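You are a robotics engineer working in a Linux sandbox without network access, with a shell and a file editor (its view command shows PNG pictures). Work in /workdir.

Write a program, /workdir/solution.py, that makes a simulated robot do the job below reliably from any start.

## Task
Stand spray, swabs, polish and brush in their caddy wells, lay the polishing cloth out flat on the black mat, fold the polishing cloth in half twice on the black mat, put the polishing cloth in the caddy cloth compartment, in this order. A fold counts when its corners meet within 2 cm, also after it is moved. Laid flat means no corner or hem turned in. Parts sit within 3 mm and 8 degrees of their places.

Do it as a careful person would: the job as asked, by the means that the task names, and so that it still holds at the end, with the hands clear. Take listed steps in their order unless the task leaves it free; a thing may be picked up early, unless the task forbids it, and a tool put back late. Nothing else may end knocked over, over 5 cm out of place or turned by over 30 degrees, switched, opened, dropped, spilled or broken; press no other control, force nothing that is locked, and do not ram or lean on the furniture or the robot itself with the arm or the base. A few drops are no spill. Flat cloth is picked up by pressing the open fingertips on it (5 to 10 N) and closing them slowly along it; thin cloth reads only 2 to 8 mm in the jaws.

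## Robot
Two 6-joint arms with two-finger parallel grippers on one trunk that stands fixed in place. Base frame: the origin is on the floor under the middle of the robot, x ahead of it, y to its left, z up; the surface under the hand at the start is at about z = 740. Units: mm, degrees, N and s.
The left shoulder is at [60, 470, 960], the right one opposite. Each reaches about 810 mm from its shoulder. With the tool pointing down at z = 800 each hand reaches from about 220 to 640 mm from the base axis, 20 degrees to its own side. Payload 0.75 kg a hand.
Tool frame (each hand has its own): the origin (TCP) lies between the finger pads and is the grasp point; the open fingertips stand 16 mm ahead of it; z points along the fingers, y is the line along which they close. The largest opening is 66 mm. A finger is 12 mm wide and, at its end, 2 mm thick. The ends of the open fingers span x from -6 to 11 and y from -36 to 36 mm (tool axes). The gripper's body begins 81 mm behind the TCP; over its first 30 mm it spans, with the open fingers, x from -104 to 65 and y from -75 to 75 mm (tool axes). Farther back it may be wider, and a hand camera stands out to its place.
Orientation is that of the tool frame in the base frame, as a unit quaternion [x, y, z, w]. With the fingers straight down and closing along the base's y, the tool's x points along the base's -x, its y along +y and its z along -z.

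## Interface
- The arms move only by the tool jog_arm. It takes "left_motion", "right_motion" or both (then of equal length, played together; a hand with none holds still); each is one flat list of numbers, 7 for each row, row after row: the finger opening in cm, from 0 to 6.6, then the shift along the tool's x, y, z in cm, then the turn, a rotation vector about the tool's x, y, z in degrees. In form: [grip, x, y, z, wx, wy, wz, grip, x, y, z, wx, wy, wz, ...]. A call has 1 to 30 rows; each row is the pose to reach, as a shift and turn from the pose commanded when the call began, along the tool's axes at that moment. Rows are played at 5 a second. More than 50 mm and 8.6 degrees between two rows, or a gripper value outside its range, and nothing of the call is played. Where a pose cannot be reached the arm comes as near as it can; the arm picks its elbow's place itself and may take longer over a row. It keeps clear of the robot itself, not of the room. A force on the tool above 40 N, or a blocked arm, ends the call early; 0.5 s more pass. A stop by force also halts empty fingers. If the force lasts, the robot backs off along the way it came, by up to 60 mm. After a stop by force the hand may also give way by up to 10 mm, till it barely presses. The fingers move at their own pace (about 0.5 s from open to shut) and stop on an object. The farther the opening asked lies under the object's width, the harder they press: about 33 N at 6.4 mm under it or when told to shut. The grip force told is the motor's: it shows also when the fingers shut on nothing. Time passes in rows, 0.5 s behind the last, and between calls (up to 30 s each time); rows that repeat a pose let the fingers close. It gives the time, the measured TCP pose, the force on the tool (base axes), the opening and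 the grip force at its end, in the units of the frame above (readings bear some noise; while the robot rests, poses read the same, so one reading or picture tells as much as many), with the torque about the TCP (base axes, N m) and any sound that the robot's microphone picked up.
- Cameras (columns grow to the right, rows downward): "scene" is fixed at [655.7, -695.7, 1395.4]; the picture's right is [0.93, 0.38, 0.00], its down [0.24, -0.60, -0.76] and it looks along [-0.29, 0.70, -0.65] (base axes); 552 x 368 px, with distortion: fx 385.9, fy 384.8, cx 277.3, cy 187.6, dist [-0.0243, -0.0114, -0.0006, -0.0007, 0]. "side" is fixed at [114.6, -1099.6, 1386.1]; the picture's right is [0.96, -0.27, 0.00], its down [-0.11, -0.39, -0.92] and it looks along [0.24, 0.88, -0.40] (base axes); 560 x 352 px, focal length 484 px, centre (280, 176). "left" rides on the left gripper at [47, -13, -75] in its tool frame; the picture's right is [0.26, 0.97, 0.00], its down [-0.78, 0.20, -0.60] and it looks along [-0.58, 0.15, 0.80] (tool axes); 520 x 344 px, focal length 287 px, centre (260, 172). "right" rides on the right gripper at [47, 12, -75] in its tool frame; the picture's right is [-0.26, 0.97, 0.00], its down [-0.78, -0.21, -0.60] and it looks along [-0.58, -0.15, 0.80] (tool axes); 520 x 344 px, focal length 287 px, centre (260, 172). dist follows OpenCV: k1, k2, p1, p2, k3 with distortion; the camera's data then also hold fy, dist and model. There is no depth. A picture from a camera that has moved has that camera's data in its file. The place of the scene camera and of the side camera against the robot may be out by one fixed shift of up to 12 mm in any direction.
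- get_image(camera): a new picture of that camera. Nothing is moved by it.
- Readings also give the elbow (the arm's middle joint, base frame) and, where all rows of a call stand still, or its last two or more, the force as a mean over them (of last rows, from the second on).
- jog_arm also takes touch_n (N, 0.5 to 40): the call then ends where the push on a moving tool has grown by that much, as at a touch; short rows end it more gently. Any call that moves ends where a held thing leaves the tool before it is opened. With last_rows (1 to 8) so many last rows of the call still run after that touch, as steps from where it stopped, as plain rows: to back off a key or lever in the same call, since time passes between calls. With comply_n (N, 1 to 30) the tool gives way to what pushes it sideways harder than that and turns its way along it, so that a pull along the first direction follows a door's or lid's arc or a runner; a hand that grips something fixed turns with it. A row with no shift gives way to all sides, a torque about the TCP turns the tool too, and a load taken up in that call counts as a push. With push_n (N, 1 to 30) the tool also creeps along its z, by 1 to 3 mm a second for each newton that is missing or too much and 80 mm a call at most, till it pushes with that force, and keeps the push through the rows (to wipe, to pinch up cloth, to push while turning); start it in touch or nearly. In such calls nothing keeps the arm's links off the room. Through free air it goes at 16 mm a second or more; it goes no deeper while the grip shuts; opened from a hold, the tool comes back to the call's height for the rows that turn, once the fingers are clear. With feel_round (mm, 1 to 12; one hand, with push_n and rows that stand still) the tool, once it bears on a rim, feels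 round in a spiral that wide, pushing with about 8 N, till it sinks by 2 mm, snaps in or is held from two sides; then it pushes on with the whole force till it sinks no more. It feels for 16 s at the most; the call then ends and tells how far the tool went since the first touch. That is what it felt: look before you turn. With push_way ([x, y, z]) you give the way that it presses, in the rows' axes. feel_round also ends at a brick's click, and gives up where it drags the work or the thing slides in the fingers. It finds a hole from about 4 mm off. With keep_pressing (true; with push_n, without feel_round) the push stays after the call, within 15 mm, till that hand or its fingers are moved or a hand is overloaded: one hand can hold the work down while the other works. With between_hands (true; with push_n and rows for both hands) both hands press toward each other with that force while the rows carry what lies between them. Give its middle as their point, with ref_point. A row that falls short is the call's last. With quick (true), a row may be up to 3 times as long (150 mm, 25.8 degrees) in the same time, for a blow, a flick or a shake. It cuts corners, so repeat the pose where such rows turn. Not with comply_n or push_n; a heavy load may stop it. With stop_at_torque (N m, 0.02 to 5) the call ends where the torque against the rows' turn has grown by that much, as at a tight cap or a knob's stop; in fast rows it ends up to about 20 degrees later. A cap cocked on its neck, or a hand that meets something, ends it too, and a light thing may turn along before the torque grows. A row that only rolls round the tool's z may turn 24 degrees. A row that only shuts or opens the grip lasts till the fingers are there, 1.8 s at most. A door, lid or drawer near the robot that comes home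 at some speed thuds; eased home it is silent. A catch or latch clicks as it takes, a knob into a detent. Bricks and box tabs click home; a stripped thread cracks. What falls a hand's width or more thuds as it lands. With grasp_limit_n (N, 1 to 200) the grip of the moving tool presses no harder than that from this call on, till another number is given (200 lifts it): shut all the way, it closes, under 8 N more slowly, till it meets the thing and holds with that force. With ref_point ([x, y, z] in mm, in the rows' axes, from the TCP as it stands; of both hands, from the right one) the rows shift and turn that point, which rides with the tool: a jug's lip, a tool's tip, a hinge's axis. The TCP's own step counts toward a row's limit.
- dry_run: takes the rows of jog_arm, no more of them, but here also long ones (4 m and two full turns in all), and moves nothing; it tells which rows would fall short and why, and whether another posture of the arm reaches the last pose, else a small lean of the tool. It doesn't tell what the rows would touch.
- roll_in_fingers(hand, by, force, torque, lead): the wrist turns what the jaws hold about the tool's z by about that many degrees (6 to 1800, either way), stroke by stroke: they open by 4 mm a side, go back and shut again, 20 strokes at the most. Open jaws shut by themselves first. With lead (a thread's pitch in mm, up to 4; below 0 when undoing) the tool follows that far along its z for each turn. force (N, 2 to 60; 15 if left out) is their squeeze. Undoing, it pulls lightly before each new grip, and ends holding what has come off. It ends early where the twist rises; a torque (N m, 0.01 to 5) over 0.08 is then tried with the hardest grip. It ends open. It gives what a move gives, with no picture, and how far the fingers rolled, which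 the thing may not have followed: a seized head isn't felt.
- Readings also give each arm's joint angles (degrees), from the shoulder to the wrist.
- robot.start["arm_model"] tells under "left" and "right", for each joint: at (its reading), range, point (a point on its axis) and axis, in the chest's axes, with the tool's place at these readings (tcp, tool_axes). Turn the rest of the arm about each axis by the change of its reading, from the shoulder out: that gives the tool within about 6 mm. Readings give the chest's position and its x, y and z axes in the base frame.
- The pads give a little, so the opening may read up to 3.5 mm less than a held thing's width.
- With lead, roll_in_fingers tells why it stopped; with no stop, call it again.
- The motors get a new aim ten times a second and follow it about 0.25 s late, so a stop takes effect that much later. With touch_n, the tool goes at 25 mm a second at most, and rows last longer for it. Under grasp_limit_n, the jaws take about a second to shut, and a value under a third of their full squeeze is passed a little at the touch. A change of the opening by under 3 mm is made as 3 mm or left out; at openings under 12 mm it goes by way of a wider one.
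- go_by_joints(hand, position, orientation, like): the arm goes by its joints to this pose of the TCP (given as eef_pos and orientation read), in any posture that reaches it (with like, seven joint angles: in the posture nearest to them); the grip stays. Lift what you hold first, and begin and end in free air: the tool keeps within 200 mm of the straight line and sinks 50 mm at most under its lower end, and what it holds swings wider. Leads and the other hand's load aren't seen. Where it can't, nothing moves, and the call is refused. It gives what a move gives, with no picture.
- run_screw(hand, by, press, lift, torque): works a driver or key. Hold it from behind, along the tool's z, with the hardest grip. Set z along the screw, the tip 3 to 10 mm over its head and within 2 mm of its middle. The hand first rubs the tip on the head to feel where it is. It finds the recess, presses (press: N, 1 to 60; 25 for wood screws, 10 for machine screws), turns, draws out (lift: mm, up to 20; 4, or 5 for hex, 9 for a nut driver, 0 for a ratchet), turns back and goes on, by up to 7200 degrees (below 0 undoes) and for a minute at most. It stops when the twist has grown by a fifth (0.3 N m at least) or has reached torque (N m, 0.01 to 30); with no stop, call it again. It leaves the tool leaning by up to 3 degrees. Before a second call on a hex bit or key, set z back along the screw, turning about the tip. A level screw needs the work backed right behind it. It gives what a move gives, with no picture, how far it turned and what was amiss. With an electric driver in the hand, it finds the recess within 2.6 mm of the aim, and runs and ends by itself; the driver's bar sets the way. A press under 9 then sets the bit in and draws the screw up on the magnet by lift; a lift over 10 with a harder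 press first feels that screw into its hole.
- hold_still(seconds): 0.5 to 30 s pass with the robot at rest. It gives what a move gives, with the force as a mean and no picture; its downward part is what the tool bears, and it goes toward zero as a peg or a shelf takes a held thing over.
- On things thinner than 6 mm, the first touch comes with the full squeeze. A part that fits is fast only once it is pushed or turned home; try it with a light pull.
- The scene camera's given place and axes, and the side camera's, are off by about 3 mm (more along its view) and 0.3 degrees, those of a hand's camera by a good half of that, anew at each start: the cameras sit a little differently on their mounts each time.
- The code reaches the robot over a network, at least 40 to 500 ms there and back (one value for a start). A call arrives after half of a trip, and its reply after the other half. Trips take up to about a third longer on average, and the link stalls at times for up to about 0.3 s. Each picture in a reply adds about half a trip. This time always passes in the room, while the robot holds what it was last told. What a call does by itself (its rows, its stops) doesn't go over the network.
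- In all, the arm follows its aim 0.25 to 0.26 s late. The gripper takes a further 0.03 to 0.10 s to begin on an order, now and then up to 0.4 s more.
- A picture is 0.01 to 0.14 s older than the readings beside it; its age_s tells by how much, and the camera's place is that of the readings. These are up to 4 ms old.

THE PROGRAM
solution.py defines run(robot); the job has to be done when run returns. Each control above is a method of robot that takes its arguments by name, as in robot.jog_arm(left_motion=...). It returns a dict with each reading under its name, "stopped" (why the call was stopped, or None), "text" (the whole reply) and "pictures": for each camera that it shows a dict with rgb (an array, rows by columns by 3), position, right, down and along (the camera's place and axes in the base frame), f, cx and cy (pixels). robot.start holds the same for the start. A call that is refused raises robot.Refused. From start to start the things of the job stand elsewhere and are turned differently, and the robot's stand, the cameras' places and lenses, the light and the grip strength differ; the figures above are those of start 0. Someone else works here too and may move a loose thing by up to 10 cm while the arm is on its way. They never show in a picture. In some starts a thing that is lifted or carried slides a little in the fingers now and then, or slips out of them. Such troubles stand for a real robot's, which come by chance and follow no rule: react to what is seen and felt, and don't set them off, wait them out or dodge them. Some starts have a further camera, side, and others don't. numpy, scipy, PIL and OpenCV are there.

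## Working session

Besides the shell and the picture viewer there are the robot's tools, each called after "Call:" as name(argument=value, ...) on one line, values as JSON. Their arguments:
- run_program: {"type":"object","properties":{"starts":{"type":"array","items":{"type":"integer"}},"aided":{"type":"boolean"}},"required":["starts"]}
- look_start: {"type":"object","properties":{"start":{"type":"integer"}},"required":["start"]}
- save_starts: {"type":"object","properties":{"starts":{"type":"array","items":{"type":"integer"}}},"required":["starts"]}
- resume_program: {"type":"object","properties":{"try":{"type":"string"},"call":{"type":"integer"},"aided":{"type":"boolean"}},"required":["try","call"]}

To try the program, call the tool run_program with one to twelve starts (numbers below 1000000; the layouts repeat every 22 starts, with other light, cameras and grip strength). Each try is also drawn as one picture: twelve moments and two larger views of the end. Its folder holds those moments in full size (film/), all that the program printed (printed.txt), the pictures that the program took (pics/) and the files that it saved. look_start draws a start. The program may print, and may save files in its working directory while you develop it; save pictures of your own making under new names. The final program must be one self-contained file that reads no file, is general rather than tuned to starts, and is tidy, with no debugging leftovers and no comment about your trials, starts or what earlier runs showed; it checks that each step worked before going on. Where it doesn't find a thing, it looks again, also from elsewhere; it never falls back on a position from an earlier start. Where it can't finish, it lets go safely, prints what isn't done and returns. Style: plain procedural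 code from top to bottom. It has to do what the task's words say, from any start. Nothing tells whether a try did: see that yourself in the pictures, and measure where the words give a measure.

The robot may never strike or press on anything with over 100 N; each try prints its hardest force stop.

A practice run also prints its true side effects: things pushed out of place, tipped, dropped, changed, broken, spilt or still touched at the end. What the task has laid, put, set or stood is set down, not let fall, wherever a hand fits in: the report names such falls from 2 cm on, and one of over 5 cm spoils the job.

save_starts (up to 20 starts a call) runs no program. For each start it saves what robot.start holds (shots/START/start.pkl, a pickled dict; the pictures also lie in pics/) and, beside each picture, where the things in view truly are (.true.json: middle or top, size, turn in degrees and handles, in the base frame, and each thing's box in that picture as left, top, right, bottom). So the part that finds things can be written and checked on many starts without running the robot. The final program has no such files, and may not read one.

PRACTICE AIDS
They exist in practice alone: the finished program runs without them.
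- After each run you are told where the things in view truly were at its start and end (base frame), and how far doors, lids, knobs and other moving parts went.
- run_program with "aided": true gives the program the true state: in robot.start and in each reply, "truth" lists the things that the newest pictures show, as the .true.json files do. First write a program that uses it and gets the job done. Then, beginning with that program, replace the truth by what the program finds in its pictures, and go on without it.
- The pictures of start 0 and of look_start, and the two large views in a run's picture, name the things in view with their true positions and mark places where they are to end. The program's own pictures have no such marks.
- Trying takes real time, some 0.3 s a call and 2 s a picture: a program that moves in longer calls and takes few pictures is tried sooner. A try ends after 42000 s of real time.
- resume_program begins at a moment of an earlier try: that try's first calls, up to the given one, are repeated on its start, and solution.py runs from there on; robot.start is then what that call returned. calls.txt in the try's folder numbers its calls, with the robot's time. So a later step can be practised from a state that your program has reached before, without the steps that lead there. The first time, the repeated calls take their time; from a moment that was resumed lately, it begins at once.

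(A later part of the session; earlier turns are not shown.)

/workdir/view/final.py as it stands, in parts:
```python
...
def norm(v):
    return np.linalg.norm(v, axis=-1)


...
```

View /workdir/view/s0.png

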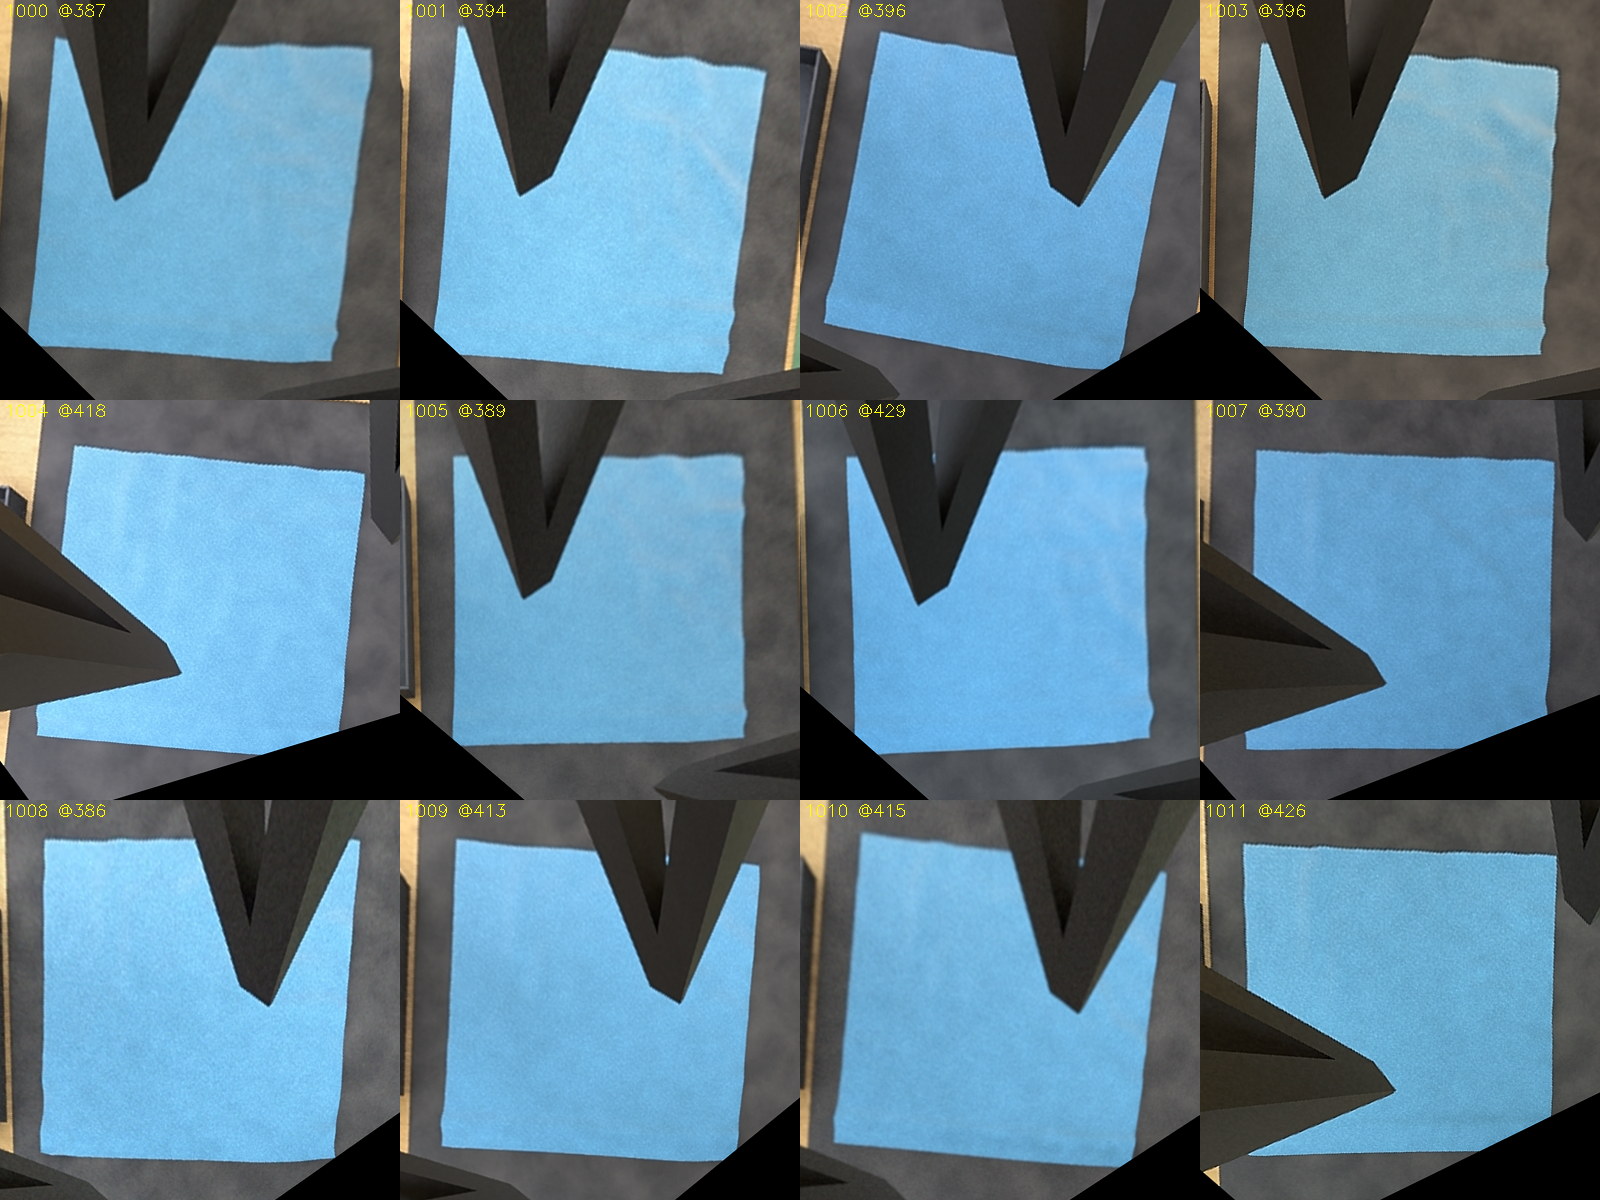

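View /workdir/view/s1.png

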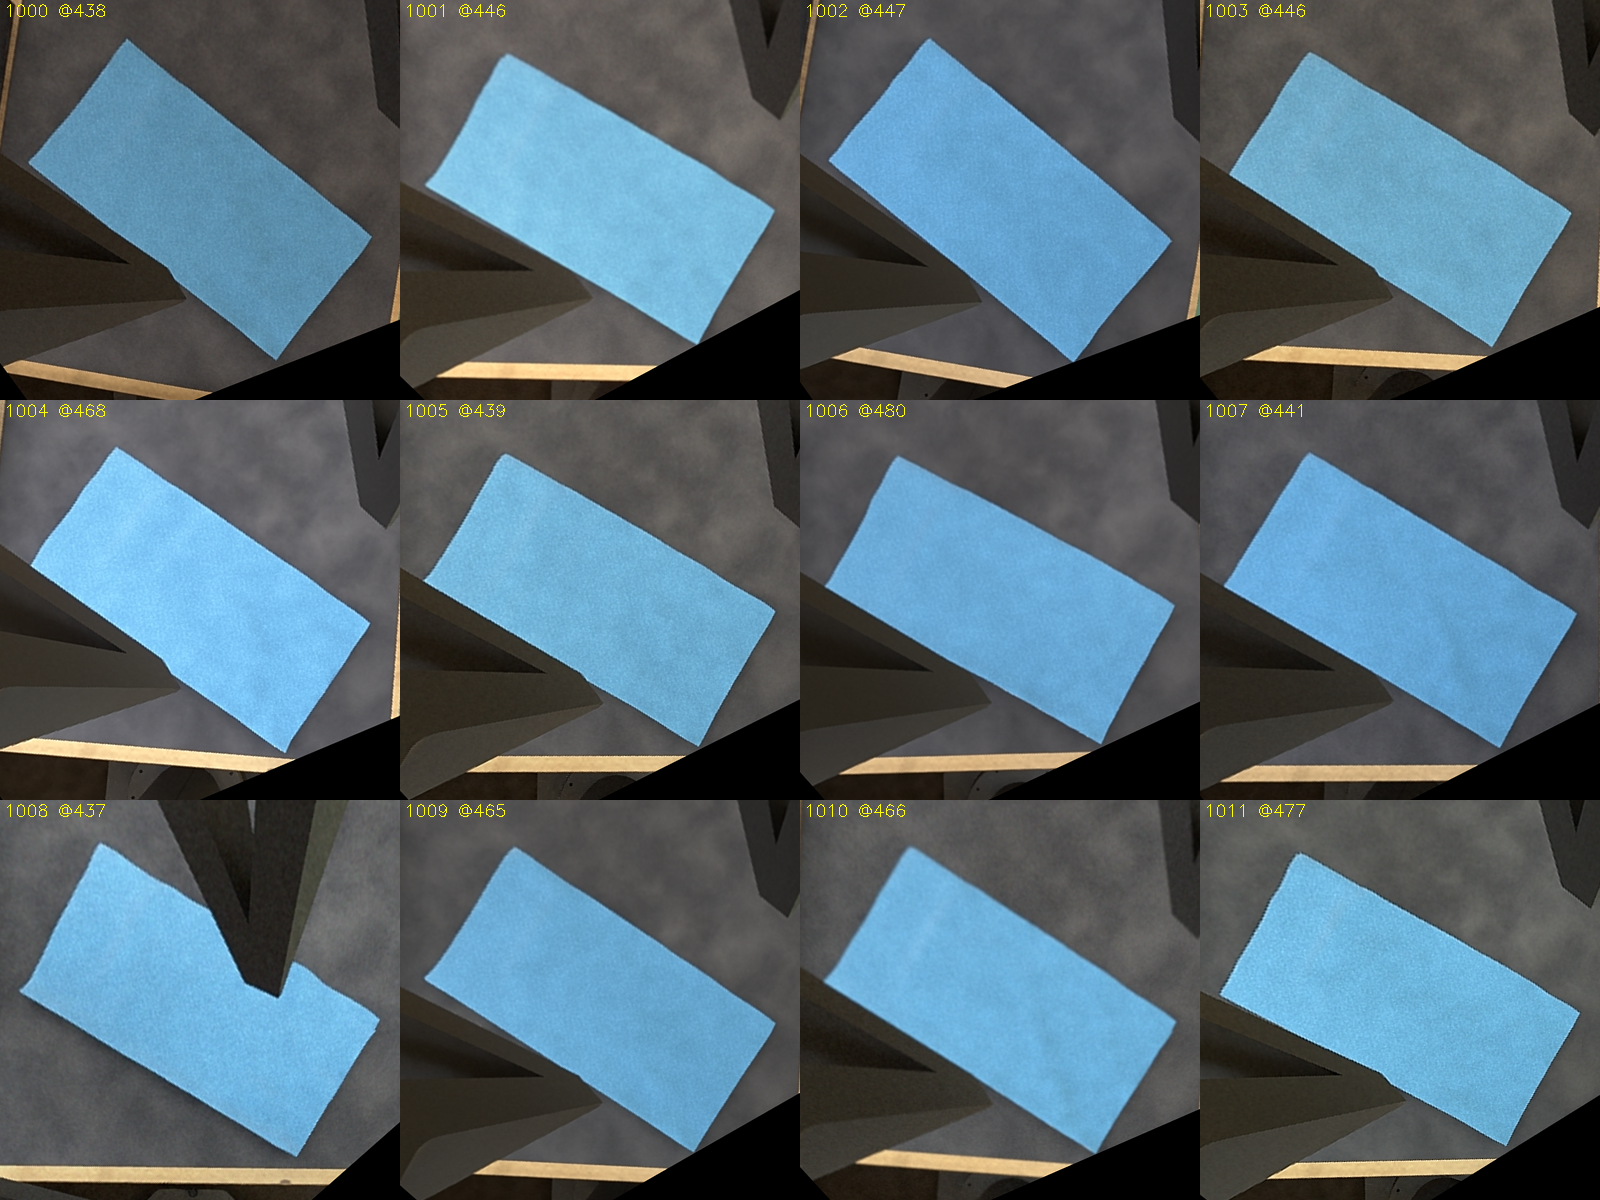

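View /workdir/view/s3.png

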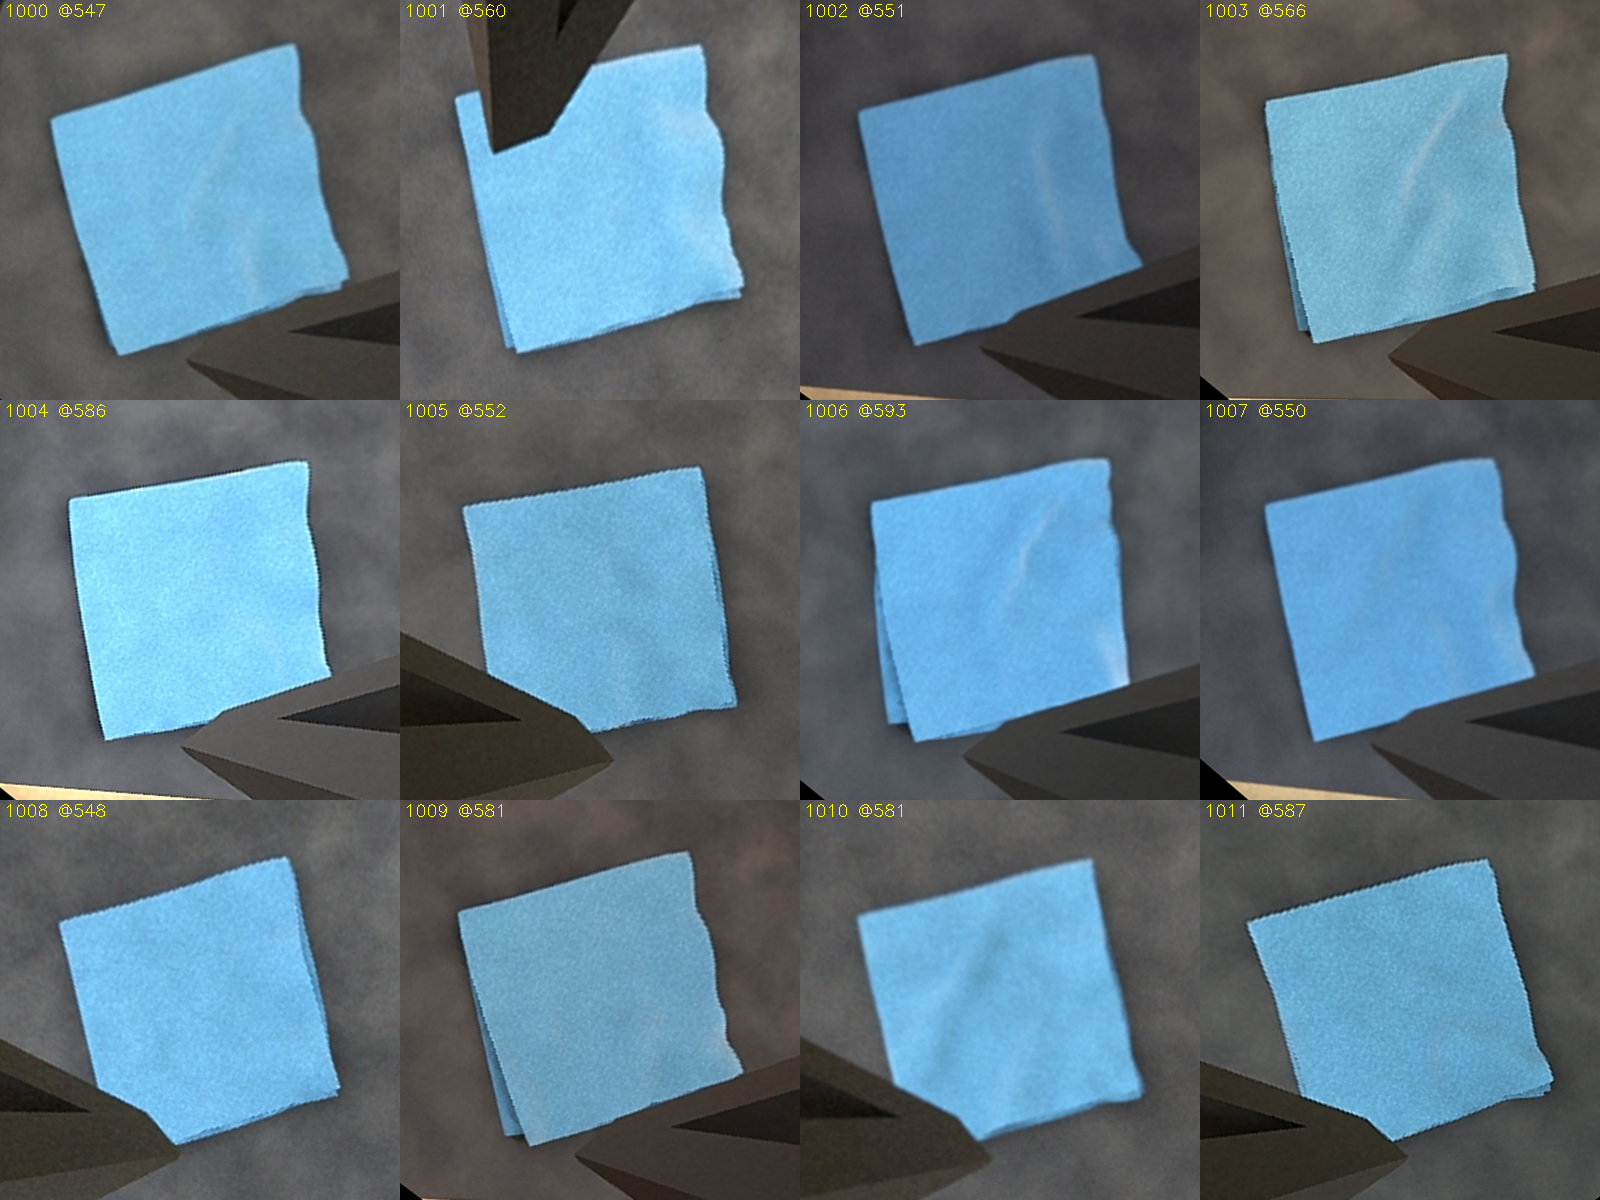

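View /workdir/view/s4.png

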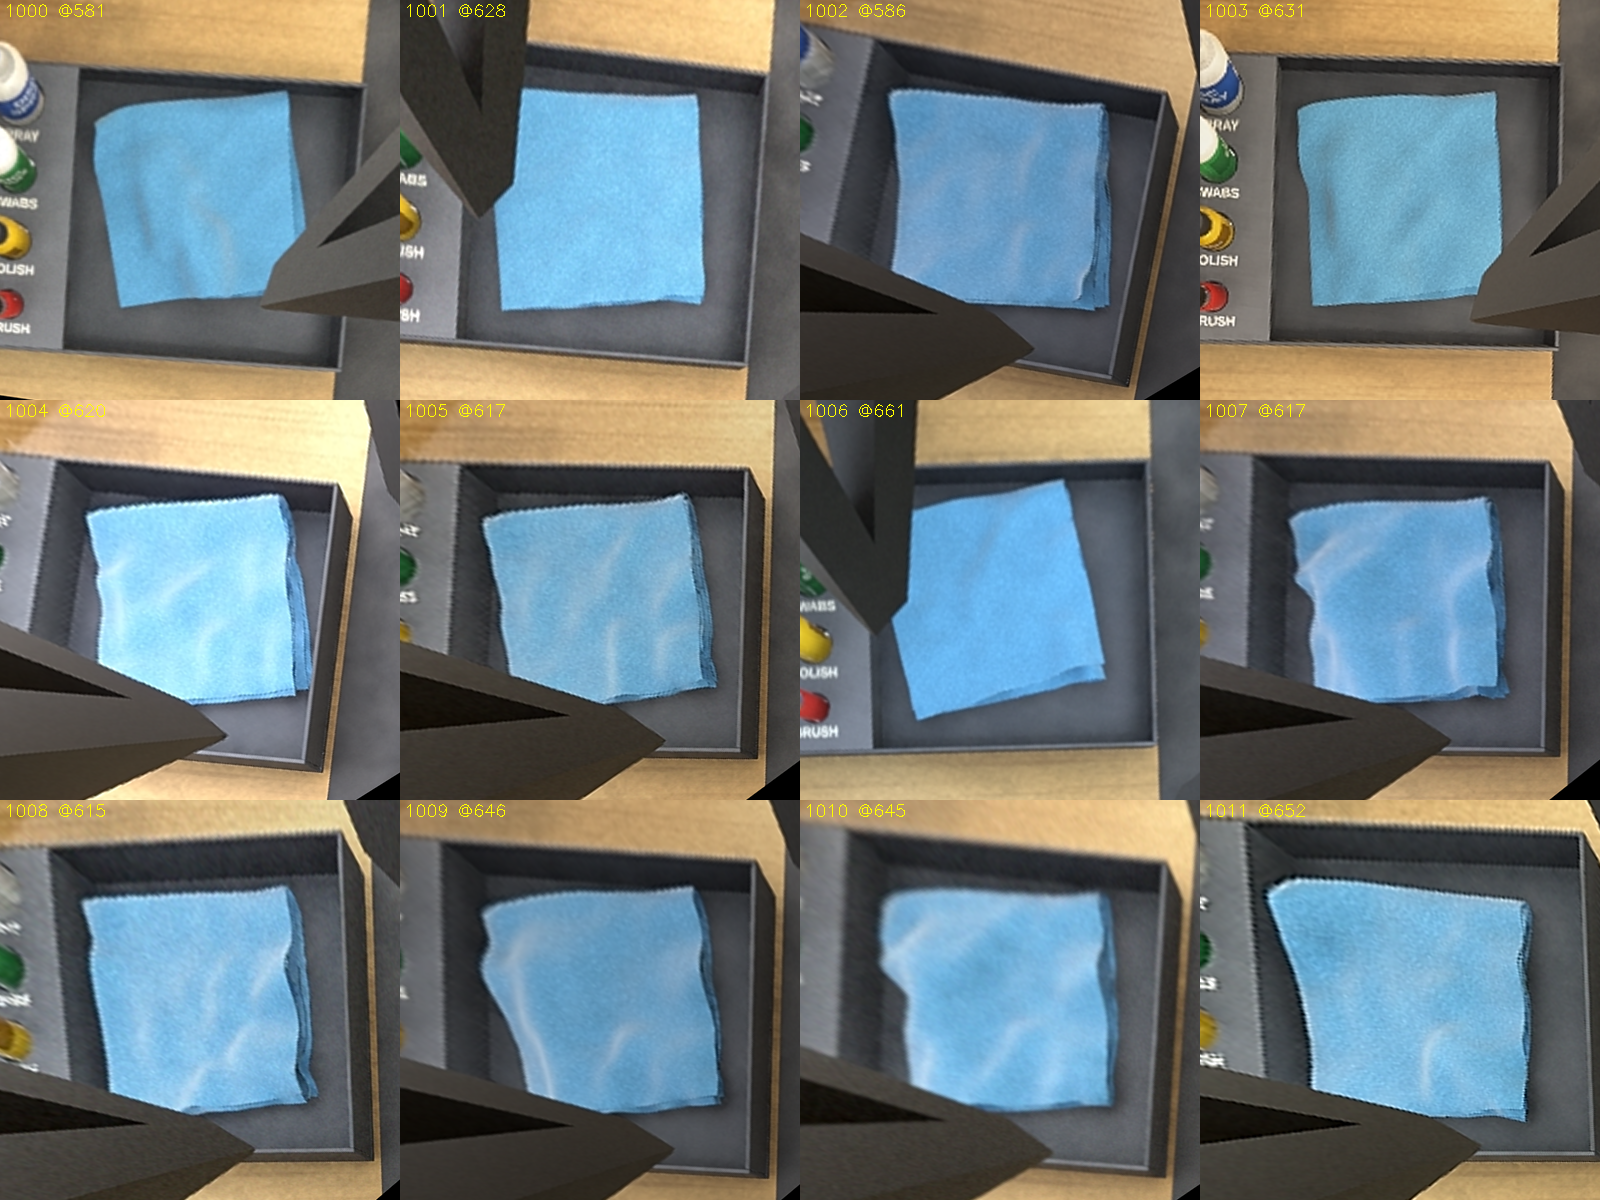

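Call:
run_program(starts=[1012,1013,1014,1015,1016,1017,1018,1019,1020,1021,1022,1024])

```text
start 1012: the program ran to its end; ended at 787 s after 575 calls; force stops 0; side effects: none; picture: runs/054_start1012/film.png
truly, at the start (base frame, mm): spray bottle middle [293.0, 143.0, 791.0], turned 93.0 degrees; swab tube middle [340.0, 249.0, 781.0], turned -36.0 degrees; polish bottle middle [308.0, 427.0, 777.0], turned 44.0 degrees; lens brush middle [363.0, 410.0, 780.0], turned -122.0 degrees; polishing cloth middle [544.0, -66.0, 756.0], its own corners [[564.0, 45.0, 741.0], [556.0, -48.0, 741.0], [621.0, -171.0, 745.0], [433.0, -35.0, 741.0]], 31% lying open; black mat top [479.0, -76.0, 740.0], turned -93.0 degrees; caddy cloth compartment top [495.0, 229.0, 744.0], turned -93.0 degrees; disc care caddy middle [497.0, 269.0, 753.0], turned -93.0 degrees
truly, at the end (base frame, mm): spray bottle middle [577.0, 364.0, 795.0], turned 145.0 degrees; swab tube middle [526.0, 367.0, 785.0], turned -1.0 degrees; polish bottle middle [478.0, 370.0, 781.0], turned 50.0 degrees; lens brush middle [434.0, 372.0, 784.0], turned -113.0 degrees; polishing cloth middle [503.0, 238.0, 748.0], its own corners [[436.0, 166.0, 747.0], [439.0, 167.0, 754.0], [433.0, 169.0, 752.0], [433.0, 168.0, 747.0]], 25% lying open; black mat top [479.0, -76.0, 740.0], turned -93.0 degrees; caddy cloth compartment top [495.0, 229.0, 744.0], turned -93.0 degrees; disc care caddy middle [497.0, 269.0, 753.0], turned -93.0 degrees

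start 1013: the program ran to its end; ended at 3211 s after 1801 calls; force stops 0; side effects: none; picture: runs/054_start1013/film.png
truly, at the start (base frame, mm): spray bottle middle [348.0, 228.0, 791.0], turned -139.0 degrees; swab tube middle [366.0, 93.0, 781.0], turned 29.0 degrees; polish bottle middle [323.0, 313.0, 777.0], turned 102.0 degrees; lens brush middle [309.0, 403.0, 780.0], turned -59.0 degrees; polishing cloth middle [595.0, -124.0, 753.0], its own corners [[610.0, -9.0, 741.0], [605.0, -108.0, 741.0], [636.0, -265.0, 741.0], [472.0, -119.0, 741.0]], 35% lying open; black mat top [494.0, -73.0, 740.0], turned -94.0 degrees; caddy cloth compartment top [515.0, 232.0, 744.0], turned -94.0 degrees; disc care caddy middle [517.0, 272.0, 753.0], turned -94.0 degrees
truly, at the end (base frame, mm): spray bottle middle [598.0, 366.0, 795.0], turned -104.0 degrees; swab tube middle [550.0, 369.0, 785.0], turned 76.0 degrees; polish bottle middle [501.0, 373.0, 781.0], turned 128.0 degrees; lens brush middle [456.0, 376.0, 784.0], turned -46.0 degrees; polishing cloth middle [517.0, 241.0, 751.0], its own corners [[442.0, 181.0, 760.0], [452.0, 176.0, 768.0], [459.0, 170.0, 751.0], [446.0, 180.0, 753.0]], 25% lying open; black mat top [494.0, -73.0, 740.0], turned -94.0 degrees; caddy cloth compartment top [515.0, 232.0, 744.0], turned -94.0 degrees; disc care caddy middle [518.0, 272.0, 753.0], turned -94.0 degrees

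start 1014: the program ran to its end; ended at 768 s after 575 calls; force stops 0; side effects: none; picture: runs/054_start1014/film.png
truly, at the start (base frame, mm): spray bottle middle [320.0, 141.0, 791.0], turned 13.0 degrees; swab tube middle [345.0, 429.0, 781.0], turned -164.0 degrees; polish bottle middle [362.0, 231.0, 777.0], turned -114.0 degrees; lens brush middle [348.0, 370.0, 780.0], turned -121.0 degrees; polishing cloth middle [557.0, -151.0, 754.0], its own corners [[552.0, -34.0, 741.0], [571.0, -123.0, 742.0], [655.0, -274.0, 741.0], [438.0, -162.0, 741.0]], 34% lying open; black mat top [496.0, -123.0, 740.0], turned -96.0 degrees; caddy cloth compartment top [527.0, 181.0, 744.0], turned -96.0 degrees; disc care caddy middle [531.0, 220.0, 753.0], turned -96.0 degrees
truly, at the end (base frame, mm): spray bottle middle [616.0, 311.0, 795.0], turned 60.0 degrees; swab tube middle [567.0, 316.0, 785.0], turned -109.0 degrees; polish bottle middle [518.0, 320.0, 781.0], turned -82.0 degrees; lens brush middle [473.0, 325.0, 784.0], turned -107.0 degrees; polishing cloth middle [541.0, 185.0, 748.0], its own corners [[475.0, 113.0, 750.0], [475.0, 116.0, 757.0], [471.0, 118.0, 755.0], [473.0, 114.0, 751.0]], 26% lying open; black mat top [496.0, -123.0, 740.0], turned -96.0 degrees; caddy cloth compartment top [529.0, 179.0, 744.0], turned -95.0 degrees; disc care caddy middle [532.0, 219.0, 753.0], turned -95.0 degrees

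start 1015: the program ran to its end; ended at 828 s after 586 calls; force stops 0; side effects: none; picture: runs/054_start1015/film.png
truly, at the start (base frame, mm): spray bottle middle [476.0, 131.0, 791.0], turned -110.0 degrees; swab tube middle [308.0, 480.0, 781.0], turned 131.0 degrees; polish bottle middle [293.0, 324.0, 777.0], turned -52.0 degrees; lens brush middle [290.0, 372.0, 780.0], turned -68.0 degrees; polishing cloth middle [533.0, -57.0, 752.0], its own corners [[483.0, 46.0, 741.0], [538.0, -20.0, 741.0], [672.0, -137.0, 741.0], [425.0, -104.0, 743.0]], 38% lying open; black mat top [498.0, -31.0, 740.0], turned -85.0 degrees; caddy cloth compartment top [474.0, 273.0, 744.0], turned -85.0 degrees; disc care caddy middle [471.0, 312.0, 753.0], turned -85.0 degrees
truly, at the end (base frame, mm): spray bottle middle [538.0, 417.0, 795.0], turned -67.0 degrees; swab tube middle [488.0, 414.0, 785.0], turned 132.0 degrees; polish bottle middle [440.0, 410.0, 781.0], turned 37.0 degrees; lens brush middle [395.0, 407.0, 784.0], turned -41.0 degrees; polishing cloth middle [483.0, 282.0, 748.0], its own corners [[430.0, 200.0, 747.0], [429.0, 203.0, 755.0], [425.0, 202.0, 751.0], [426.0, 202.0, 747.0]], 26% lying open; black mat top [498.0, -31.0, 740.0], turned -85.0 degrees; caddy cloth compartment top [474.0, 273.0, 744.0], turned -86.0 degrees; disc care caddy middle [471.0, 312.0, 753.0], turned -86.0 degrees

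start 1016: the program ran to its end; ended at 909 s after 609 calls; force stops 0; side effects: none; picture: runs/054_start1016/film.png
truly, at the start (base frame, mm): spray bottle middle [294.0, 294.0, 791.0], turned 152.0 degrees; swab tube middle [308.0, 6.0, 781.0], turned 15.0 degrees; polish bottle middle [260.0, 459.0, 777.0], turned 154.0 degrees; lens brush middle [265.0, 347.0, 780.0], turned -115.0 degrees; polishing cloth middle [503.0, -26.0, 754.0], its own corners [[482.0, 83.0, 741.0], [496.0, -14.0, 742.0], [603.0, -148.0, 741.0], [393.0, -39.0, 743.0]], 34% lying open; black mat top [486.0, -12.0, 740.0], turned -83.0 degrees; caddy cloth compartment top [449.0, 292.0, 744.0], turned -83.0 degrees; disc care caddy middle [444.0, 331.0, 753.0], turned -83.0 degrees
truly, at the end (base frame, mm): spray bottle middle [506.0, 438.0, 795.0], turned -164.0 degrees; swab tube middle [457.0, 433.0, 785.0], turned 85.0 degrees; polish bottle middle [409.0, 428.0, 781.0], turned 162.0 degrees; lens brush middle [364.0, 421.0, 784.0], turned -73.0 degrees; polishing cloth middle [459.0, 303.0, 748.0], its own corners [[420.0, 215.0, 747.0], [421.0, 215.0, 756.0], [416.0, 214.0, 751.0], [415.0, 215.0, 747.0]], 25% lying open; black mat top [486.0, -12.0, 740.0], turned -83.0 degrees; caddy cloth compartment top [449.0, 292.0, 744.0], turned -83.0 degrees; disc care caddy middle [444.0, 331.0, 753.0], turned -83.0 degrees

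start 1017: the program ran to its end; ended at 788 s after 620 calls; force stops 0; side effects: none; picture: runs/054_start1017/film.png
truly, at the start (base frame, mm): spray bottle middle [334.0, 16.0, 791.0], turned 15.0 degrees; swab tube middle [288.0, 275.0, 781.0], turned -70.0 degrees; polish bottle middle [366.0, 105.0, 777.0], turned 125.0 degrees; lens brush middle [316.0, 476.0, 780.0], turned -75.0 degrees; polishing cloth middle [453.0, -148.0, 754.0], its own corners [[407.0, -35.0, 741.0], [458.0, -112.0, 741.0], [595.0, -231.0, 741.0], [347.0, -209.0, 741.0]], 36% lying open; black mat top [413.0, -41.0, 740.0], turned -92.0 degrees; caddy cloth compartment top [422.0, 264.0, 744.0], turned -92.0 degrees; disc care caddy middle [424.0, 304.0, 753.0], turned -92.0 degrees
truly, at the end (base frame, mm): spray bottle middle [501.0, 401.0, 795.0], turned 73.0 degrees; swab tube middle [450.0, 403.0, 785.0], turned -35.0 degrees; polish bottle middle [403.0, 405.0, 781.0], turned 171.0 degrees; lens brush middle [358.0, 406.0, 784.0], turned -78.0 degrees; polishing cloth middle [440.0, 263.0, 748.0], its own corners [[391.0, 174.0, 747.0], [389.0, 183.0, 754.0], [382.0, 182.0, 750.0], [386.0, 177.0, 747.0]], 26% lying open; black mat top [413.0, -41.0, 740.0], turned -92.0 degrees; caddy cloth compartment top [422.0, 264.0, 744.0], turned -92.0 degrees; disc care caddy middle [424.0, 303.0, 753.0], turned -92.0 degrees

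start 1018: the program ran to its end; ended at 1014 s after 607 calls; force stops 0; side effects: none; picture: runs/054_start1018/film.png
truly, at the start (base frame, mm): spray bottle middle [367.0, 272.0, 791.0], turned 123.0 degrees; swab tube middle [382.0, -24.0, 781.0], turned 102.0 degrees; polish bottle middle [323.0, 417.0, 777.0], turned 171.0 degrees; lens brush middle [326.0, 362.0, 780.0], turned -81.0 degrees; polishing cloth middle [568.0, -113.0, 754.0], its own corners [[542.0, -11.0, 741.0], [581.0, -83.0, 741.0], [677.0, -224.0, 741.0], [455.0, -142.0, 741.0]], 35% lying open; black mat top [498.0, -100.0, 740.0], turned -94.0 degrees; caddy cloth compartment top [517.0, 205.0, 744.0], turned -94.0 degrees; disc care caddy middle [519.0, 244.0, 753.0], turned -94.0 degrees
truly, at the end (base frame, mm): spray bottle middle [601.0, 339.0, 795.0], turned 153.0 degrees; swab tube middle [550.0, 342.0, 785.0], turned 157.0 degrees; polish bottle middle [503.0, 345.0, 781.0], turned -128.0 degrees; lens brush middle [458.0, 348.0, 784.0], turned -62.0 degrees; polishing cloth middle [524.0, 212.0, 748.0], its own corners [[457.0, 138.0, 746.0], [458.0, 141.0, 753.0], [452.0, 144.0, 750.0], [455.0, 139.0, 747.0]], 26% lying open; black mat top [498.0, -100.0, 740.0], turned -94.0 degrees; caddy cloth compartment top [517.0, 204.0, 744.0], turned -94.0 degrees; disc care caddy middle [520.0, 244.0, 753.0], turned -94.0 degrees

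start 1019: the program ran to its end; ended at 795 s after 599 calls; force stops 0; side effects: none; picture: runs/054_start1019/film.png
truly, at the start (base frame, mm): spray bottle middle [363.0, 90.0, 791.0], turned 99.0 degrees; swab tube middle [296.0, 154.0, 781.0], turned -126.0 degrees; polish bottle middle [328.0, 336.0, 777.0], turned 17.0 degrees; lens brush middle [328.0, 419.0, 780.0], turned -91.0 degrees; polishing cloth middle [528.0, -193.0, 753.0], its own corners [[525.0, -74.0, 741.0], [539.0, -170.0, 741.0], [633.0, -315.0, 741.0], [415.0, -202.0, 741.0]], 34% lying open; black mat top [487.0, -75.0, 740.0], turned -92.0 degrees; caddy cloth compartment top [498.0, 230.0, 744.0], turned -92.0 degrees; disc care caddy middle [500.0, 270.0, 753.0], turned -92.0 degrees
truly, at the end (base frame, mm): spray bottle middle [577.0, 366.0, 795.0], turned 147.0 degrees; swab tube middle [528.0, 368.0, 785.0], turned -79.0 degrees; polish bottle middle [479.0, 370.0, 781.0], turned 40.0 degrees; lens brush middle [434.0, 372.0, 784.0], turned -82.0 degrees; polishing cloth middle [506.0, 240.0, 748.0], its own corners [[444.0, 164.0, 749.0], [445.0, 167.0, 757.0], [440.0, 167.0, 752.0], [440.0, 166.0, 749.0]], 25% lying open; black mat top [487.0, -75.0, 740.0], turned -92.0 degrees; caddy cloth compartment top [497.0, 230.0, 744.0], turned -92.0 degrees; disc care caddy middle [499.0, 270.0, 753.0], turned -92.0 degrees

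start 1020: the program ran to its end; ended at 1113 s after 753 calls; force stops 0; side effects: none; picture: runs/054_start1020/film.png
truly, at the start (base frame, mm): spray bottle middle [331.0, 79.0, 791.0], turned 134.0 degrees; swab tube middle [369.0, 365.0, 781.0], turned -70.0 degrees; polish bottle middle [374.0, 301.0, 777.0], turned 165.0 degrees; lens brush middle [312.0, 407.0, 780.0], turned -84.0 degrees; polishing cloth middle [509.0, -42.0, 755.0], its own corners [[483.0, 60.0, 743.0], [514.0, -13.0, 741.0], [611.0, -158.0, 741.0], [397.0, -59.0, 743.0]], 33% lying open; black mat top [491.0, -1.0, 740.0], turned -93.0 degrees; caddy cloth compartment top [509.0, 304.0, 744.0], turned -93.0 degrees; disc care caddy middle [512.0, 344.0, 753.0], turned -93.0 degrees
truly, at the end (base frame, mm): spray bottle middle [593.0, 439.0, 795.0], turned -172.0 degrees; swab tube middle [542.0, 442.0, 785.0], turned -16.0 degrees; polish bottle middle [495.0, 445.0, 781.0], turned -171.0 degrees; lens brush middle [449.0, 448.0, 784.0], turned -73.0 degrees; polishing cloth middle [515.0, 325.0, 748.0], its own corners [[444.0, 258.0, 748.0], [447.0, 260.0, 753.0], [437.0, 261.0, 753.0], [439.0, 261.0, 749.0]], 25% lying open; black mat top [491.0, -1.0, 740.0], turned -93.0 degrees; caddy cloth compartment top [510.0, 304.0, 744.0], turned -93.0 degrees; disc care caddy middle [512.0, 344.0, 753.0], turned -93.0 degrees

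start 1021: the program ran to its end; ended at 729 s after 545 calls; force stops 0; side effects: none; picture: runs/054_start1021/film.png
truly, at the start (base frame, mm): spray bottle middle [327.0, 120.0, 791.0], turned 142.0 degrees; swab tube middle [288.0, 260.0, 781.0], turned 54.0 degrees; polish bottle middle [360.0, 430.0, 777.0], turned 46.0 degrees; lens brush middle [336.0, 306.0, 780.0], turned -128.0 degrees; polishing cloth middle [576.0, -143.0, 752.0], its own corners [[578.0, -27.0, 741.0], [567.0, -126.0, 741.0], [633.0, -312.0, 741.0], [455.0, -129.0, 741.0]], 40% lying open; black mat top [474.0, -100.0, 740.0], turned -93.0 degrees; caddy cloth compartment top [488.0, 205.0, 744.0], turned -93.0 degrees; disc care caddy middle [490.0, 244.0, 753.0], turned -93.0 degrees
truly, at the end (base frame, mm): spray bottle middle [568.0, 340.0, 795.0], turned -168.0 degrees; swab tube middle [519.0, 343.0, 785.0], turned 53.0 degrees; polish bottle middle [471.0, 346.0, 781.0], turned 51.0 degrees; lens brush middle [426.0, 347.0, 784.0], turned -102.0 degrees; polishing cloth middle [499.0, 209.0, 751.0], its own corners [[434.0, 140.0, 747.0], [433.0, 141.0, 757.0], [429.0, 142.0, 752.0], [430.0, 143.0, 747.0]], 24% lying open; black mat top [474.0, -100.0, 740.0], turned -93.0 degrees; caddy cloth compartment top [488.0, 205.0, 744.0], turned -93.0 degrees; disc care caddy middle [490.0, 244.0, 753.0], turned -93.0 degrees

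start 1022: the program ran to its end; ended at 717 s after 566 calls; force stops 0; side effects: none; picture: runs/054_start1022/film.png
truly, at the start (base frame, mm): spray bottle middle [405.0, 45.0, 791.0], turned -75.0 degrees; swab tube middle [369.0, -42.0, 781.0], turned -133.0 degrees; polish bottle middle [325.0, 430.0, 777.0], turned -161.0 degrees; lens brush middle [437.0, 420.0, 780.0], turned -86.0 degrees; polishing cloth middle [497.0, -121.0, 755.0], its own corners [[472.0, -15.0, 741.0], [507.0, -93.0, 741.0], [601.0, -238.0, 741.0], [385.0, -130.0, 741.0]], 34% lying open; black mat top [438.0, -108.0, 740.0], turned -96.0 degrees; caddy cloth compartment top [471.0, 196.0, 744.0], turned -96.0 degrees; disc care caddy middle [475.0, 235.0, 753.0], turned -96.0 degrees
truly, at the end (base frame, mm): spray bottle middle [560.0, 326.0, 795.0], turned -30.0 degrees; swab tube middle [510.0, 331.0, 785.0], turned -81.0 degrees; polish bottle middle [463.0, 337.0, 781.0], turned -158.0 degrees; lens brush middle [419.0, 342.0, 784.0], turned -84.0 degrees; polishing cloth middle [489.0, 193.0, 751.0], its own corners [[421.0, 125.0, 745.0], [426.0, 123.0, 754.0], [419.0, 124.0, 749.0], [420.0, 127.0, 747.0]], 24% lying open; black mat top [438.0, -108.0, 740.0], turned -96.0 degrees; caddy cloth compartment top [471.0, 196.0, 744.0], turned -96.0 degrees; disc care caddy middle [476.0, 235.0, 753.0], turned -96.0 degrees

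start 1024: the program ran to its end; ended at 671 s after 507 calls; force stops 0; side effects: none; picture: runs/054_start1024/film.png
truly, at the start (base frame, mm): spray bottle middle [338.0, 296.0, 791.0], turned -32.0 degrees; swab tube middle [366.0, -94.0, 781.0], turned -118.0 degrees; polish bottle middle [346.0, 166.0, 777.0], turned 159.0 degrees; lens brush middle [361.0, 237.0, 780.0], turned -106.0 degrees; polishing cloth middle [467.0, -124.0, 755.0], its own corners [[441.0, -15.0, 741.0], [472.0, -101.0, 741.0], [580.0, -206.0, 741.0], [351.0, -170.0, 741.0]], 32% lying open; black mat top [471.0, -124.0, 740.0], turned -97.0 degrees; caddy cloth compartment top [508.0, 179.0, 744.0], turned -97.0 degrees; disc care caddy middle [513.0, 219.0, 753.0], turned -97.0 degrees
truly, at the end (base frame, mm): spray bottle middle [598.0, 308.0, 795.0], turned -6.0 degrees; swab tube middle [549.0, 315.0, 785.0], turned -64.0 degrees; polish bottle middle [501.0, 320.0, 781.0], turned -150.0 degrees; lens brush middle [456.0, 326.0, 784.0], turned -76.0 degrees; polishing cloth middle [523.0, 184.0, 748.0], its own corners [[463.0, 105.0, 746.0], [467.0, 115.0, 765.0], [455.0, 108.0, 751.0], [457.0, 106.0, 748.0]], 26% lying open; black mat top [471.0, -124.0, 740.0], turned -97.0 degrees; caddy cloth compartment top [508.0, 179.0, 744.0], turned -97.0 degrees; disc care caddy middle [513.0, 219.0, 753.0], turned -97.0 degrees
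```

```bash
cd /workdir && cat > dev/dist.py <<'E'
import sys,numpy as np,json
for l in sys.stdin:
    n,c=l.split(None,1); c=np.array(json.loads(c),float); D=np.linalg.norm(c[:,None]-c,axis=-1)
    print(n,'max %.1f'%D.max(),'adj',D[[0,1,2,3],[1,2,3,0]].round(1),'diag',D[[0,1],[2,3]].round(1),'xy max %.1f'%np.linalg.norm(c[:,None,:2]-c[:,:2],axis=-1).max())
E
python3 dev/dist.py <<'E'
1012 [[436.0, 166.0, 747.0], [439.0, 167.0, 754.0], [433.0, 169.0, 752.0], [433.0, 168.0, 747.0]]
1013 [[442.0, 181.0, 760.0], [452.0, 176.0, 768.0], [459.0, 170.0, 751.0], [446.0, 180.0, 753.0]]
1014 [[475.0, 113.0, 750.0], [475.0, 116.0, 757.0], [471.0, 118.0, 755.0], [473.0, 114.0, 751.0]]
1015 [[430.0, 200.0, 747.0], [429.0, 203.0, 755.0], [425.0, 202.0, 751.0], [426.0, 202.0, 747.0]]
1016 [[420.0, 215.0, 747.0], [421.0, 215.0, 756.0], [416.0, 214.0, 751.0], [415.0, 215.0, 747.0]]
1017 [[391.0, 174.0, 747.0], [389.0, 183.0, 754.0], [382.0, 182.0, 750.0], [386.0, 177.0, 747.0]]
1018 [[457.0, 138.0, 746.0], [458.0, 141.0, 753.0], [452.0, 144.0, 750.0], [455.0, 139.0, 747.0]]
1019 [[444.0, 164.0, 749.0], [445.0, 167.0, 757.0], [440.0, 167.0, 752.0], [440.0, 166.0, 749.0]]
1020 [[444.0, 258.0, 748.0], [447.0, 260.0, 753.0], [437.0, 261.0, 753.0], [439.0, 261.0, 749.0]]
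1021 [[434.0, 140.0, 747.0], [433.0, 141.0, 757.0], [429.0, 142.0, 752.0], [430.0, 143.0, 747.0]]
1022 [[421.0, 125.0, 745.0], [426.0, 123.0, 754.0], [419.0, 124.0, 749.0], [420.0, 127.0, 747.0]]
1024 [[463.0, 105.0, 746.0], [467.0, 115.0, 765.0], [455.0, 108.0, 751.0], [457.0, 106.0, 748.0]]
E
for d in runs/054_start10*; do echo $d $(cat $d/printed.txt) : $(ls $d/pics | grep scene.png | cut -d_ -f1 | sort -n| tr '\n' ' '); done; python3 dev/stages.py view/s4.png -1 runs/054_start10*
```

```text
1012 max 9.3 adj [7.7 6.6 5.1 3.6] diag [6.6 9.3] xy max 6.3
1013 max 22.2 adj [13.7 19.3 16.5  8.1] diag [22.2 16.6] xy max 20.2
1014 max 8.1 adj [7.6 4.9 6.  2.4] diag [8.1 6.6] xy max 6.4
1015 max 8.6 adj [8.6 5.7 4.1 4.5] diag [6.7 8.6] xy max 5.4
1016 max 10.8 adj [9.1 7.1 4.2 5. ] diag [ 5.7 10.8] xy max 6.0
1017 max 12.4 adj [11.6  8.1  7.1  5.8] diag [12.4  9.7] xy max 12.0
1018 max 8.8 adj [7.7 7.3 6.6 2.4] diag [8.8 7. ] xy max 7.8
1019 max 9.5 adj [8.6 7.1 3.2 4.5] diag [5.8 9.5] xy max 5.1
1020 max 10.0 adj [ 6.2 10.   4.5  5.9] diag [9.1 9. ] xy max 10.0
1021 max 10.6 adj [10.1  6.5  5.2  5. ] diag [ 7.3 10.6] xy max 5.4
1022 max 10.5 adj [10.5  8.7  3.7  3. ] diag [ 4.6 10. ] xy max 7.2
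1024 max 21.8 adj [21.8 19.7  4.1  6.4] diag [ 9.9 21.7] xy max 13.9
runs/054_start1012 : 000 002 227 265 313 343 385 435 513 545 579 612
runs/054_start1013 : 000 002 239 280 327 357 399 449 544 590 624 670 714 742 798 843 888 933 961 1001 1050 1084 1117 1161 1205 1250 1294 1322 1377 1422 1450 1490 1538 1627 1658 1690 1722 1754 1786 1819 1851
runs/054_start1014 : 000 002 228 267 314 344 386 437 516 547 581 614
runs/054_start1015 : 000 002 235 274 321 351 392 444 527 559 594 625
runs/054_start1016 : 000 002 249 287 335 363 405 456 548 581 615 647
runs/054_start1017 : 000 002 230 257 296 344 372 414 464 561 592 624 658
runs/054_start1018 : 000 002 237 276 325 365 407 458 549 584 618 650
runs/054_start1019 : 000 002 234 274 321 350 392 443 538 570 604 636
runs/054_start1020 : 000 002 242 280 329 357 399 450 556 587 695 728 761 793
runs/054_start1021 : 000 002 232 273 321 353 405 485 516 550 582
runs/054_start1022 : 000 002 234 273 322 361 403 454 536 569 603
runs/054_start1024 : 000 002 231 270 317 345 396 478 509 542
```

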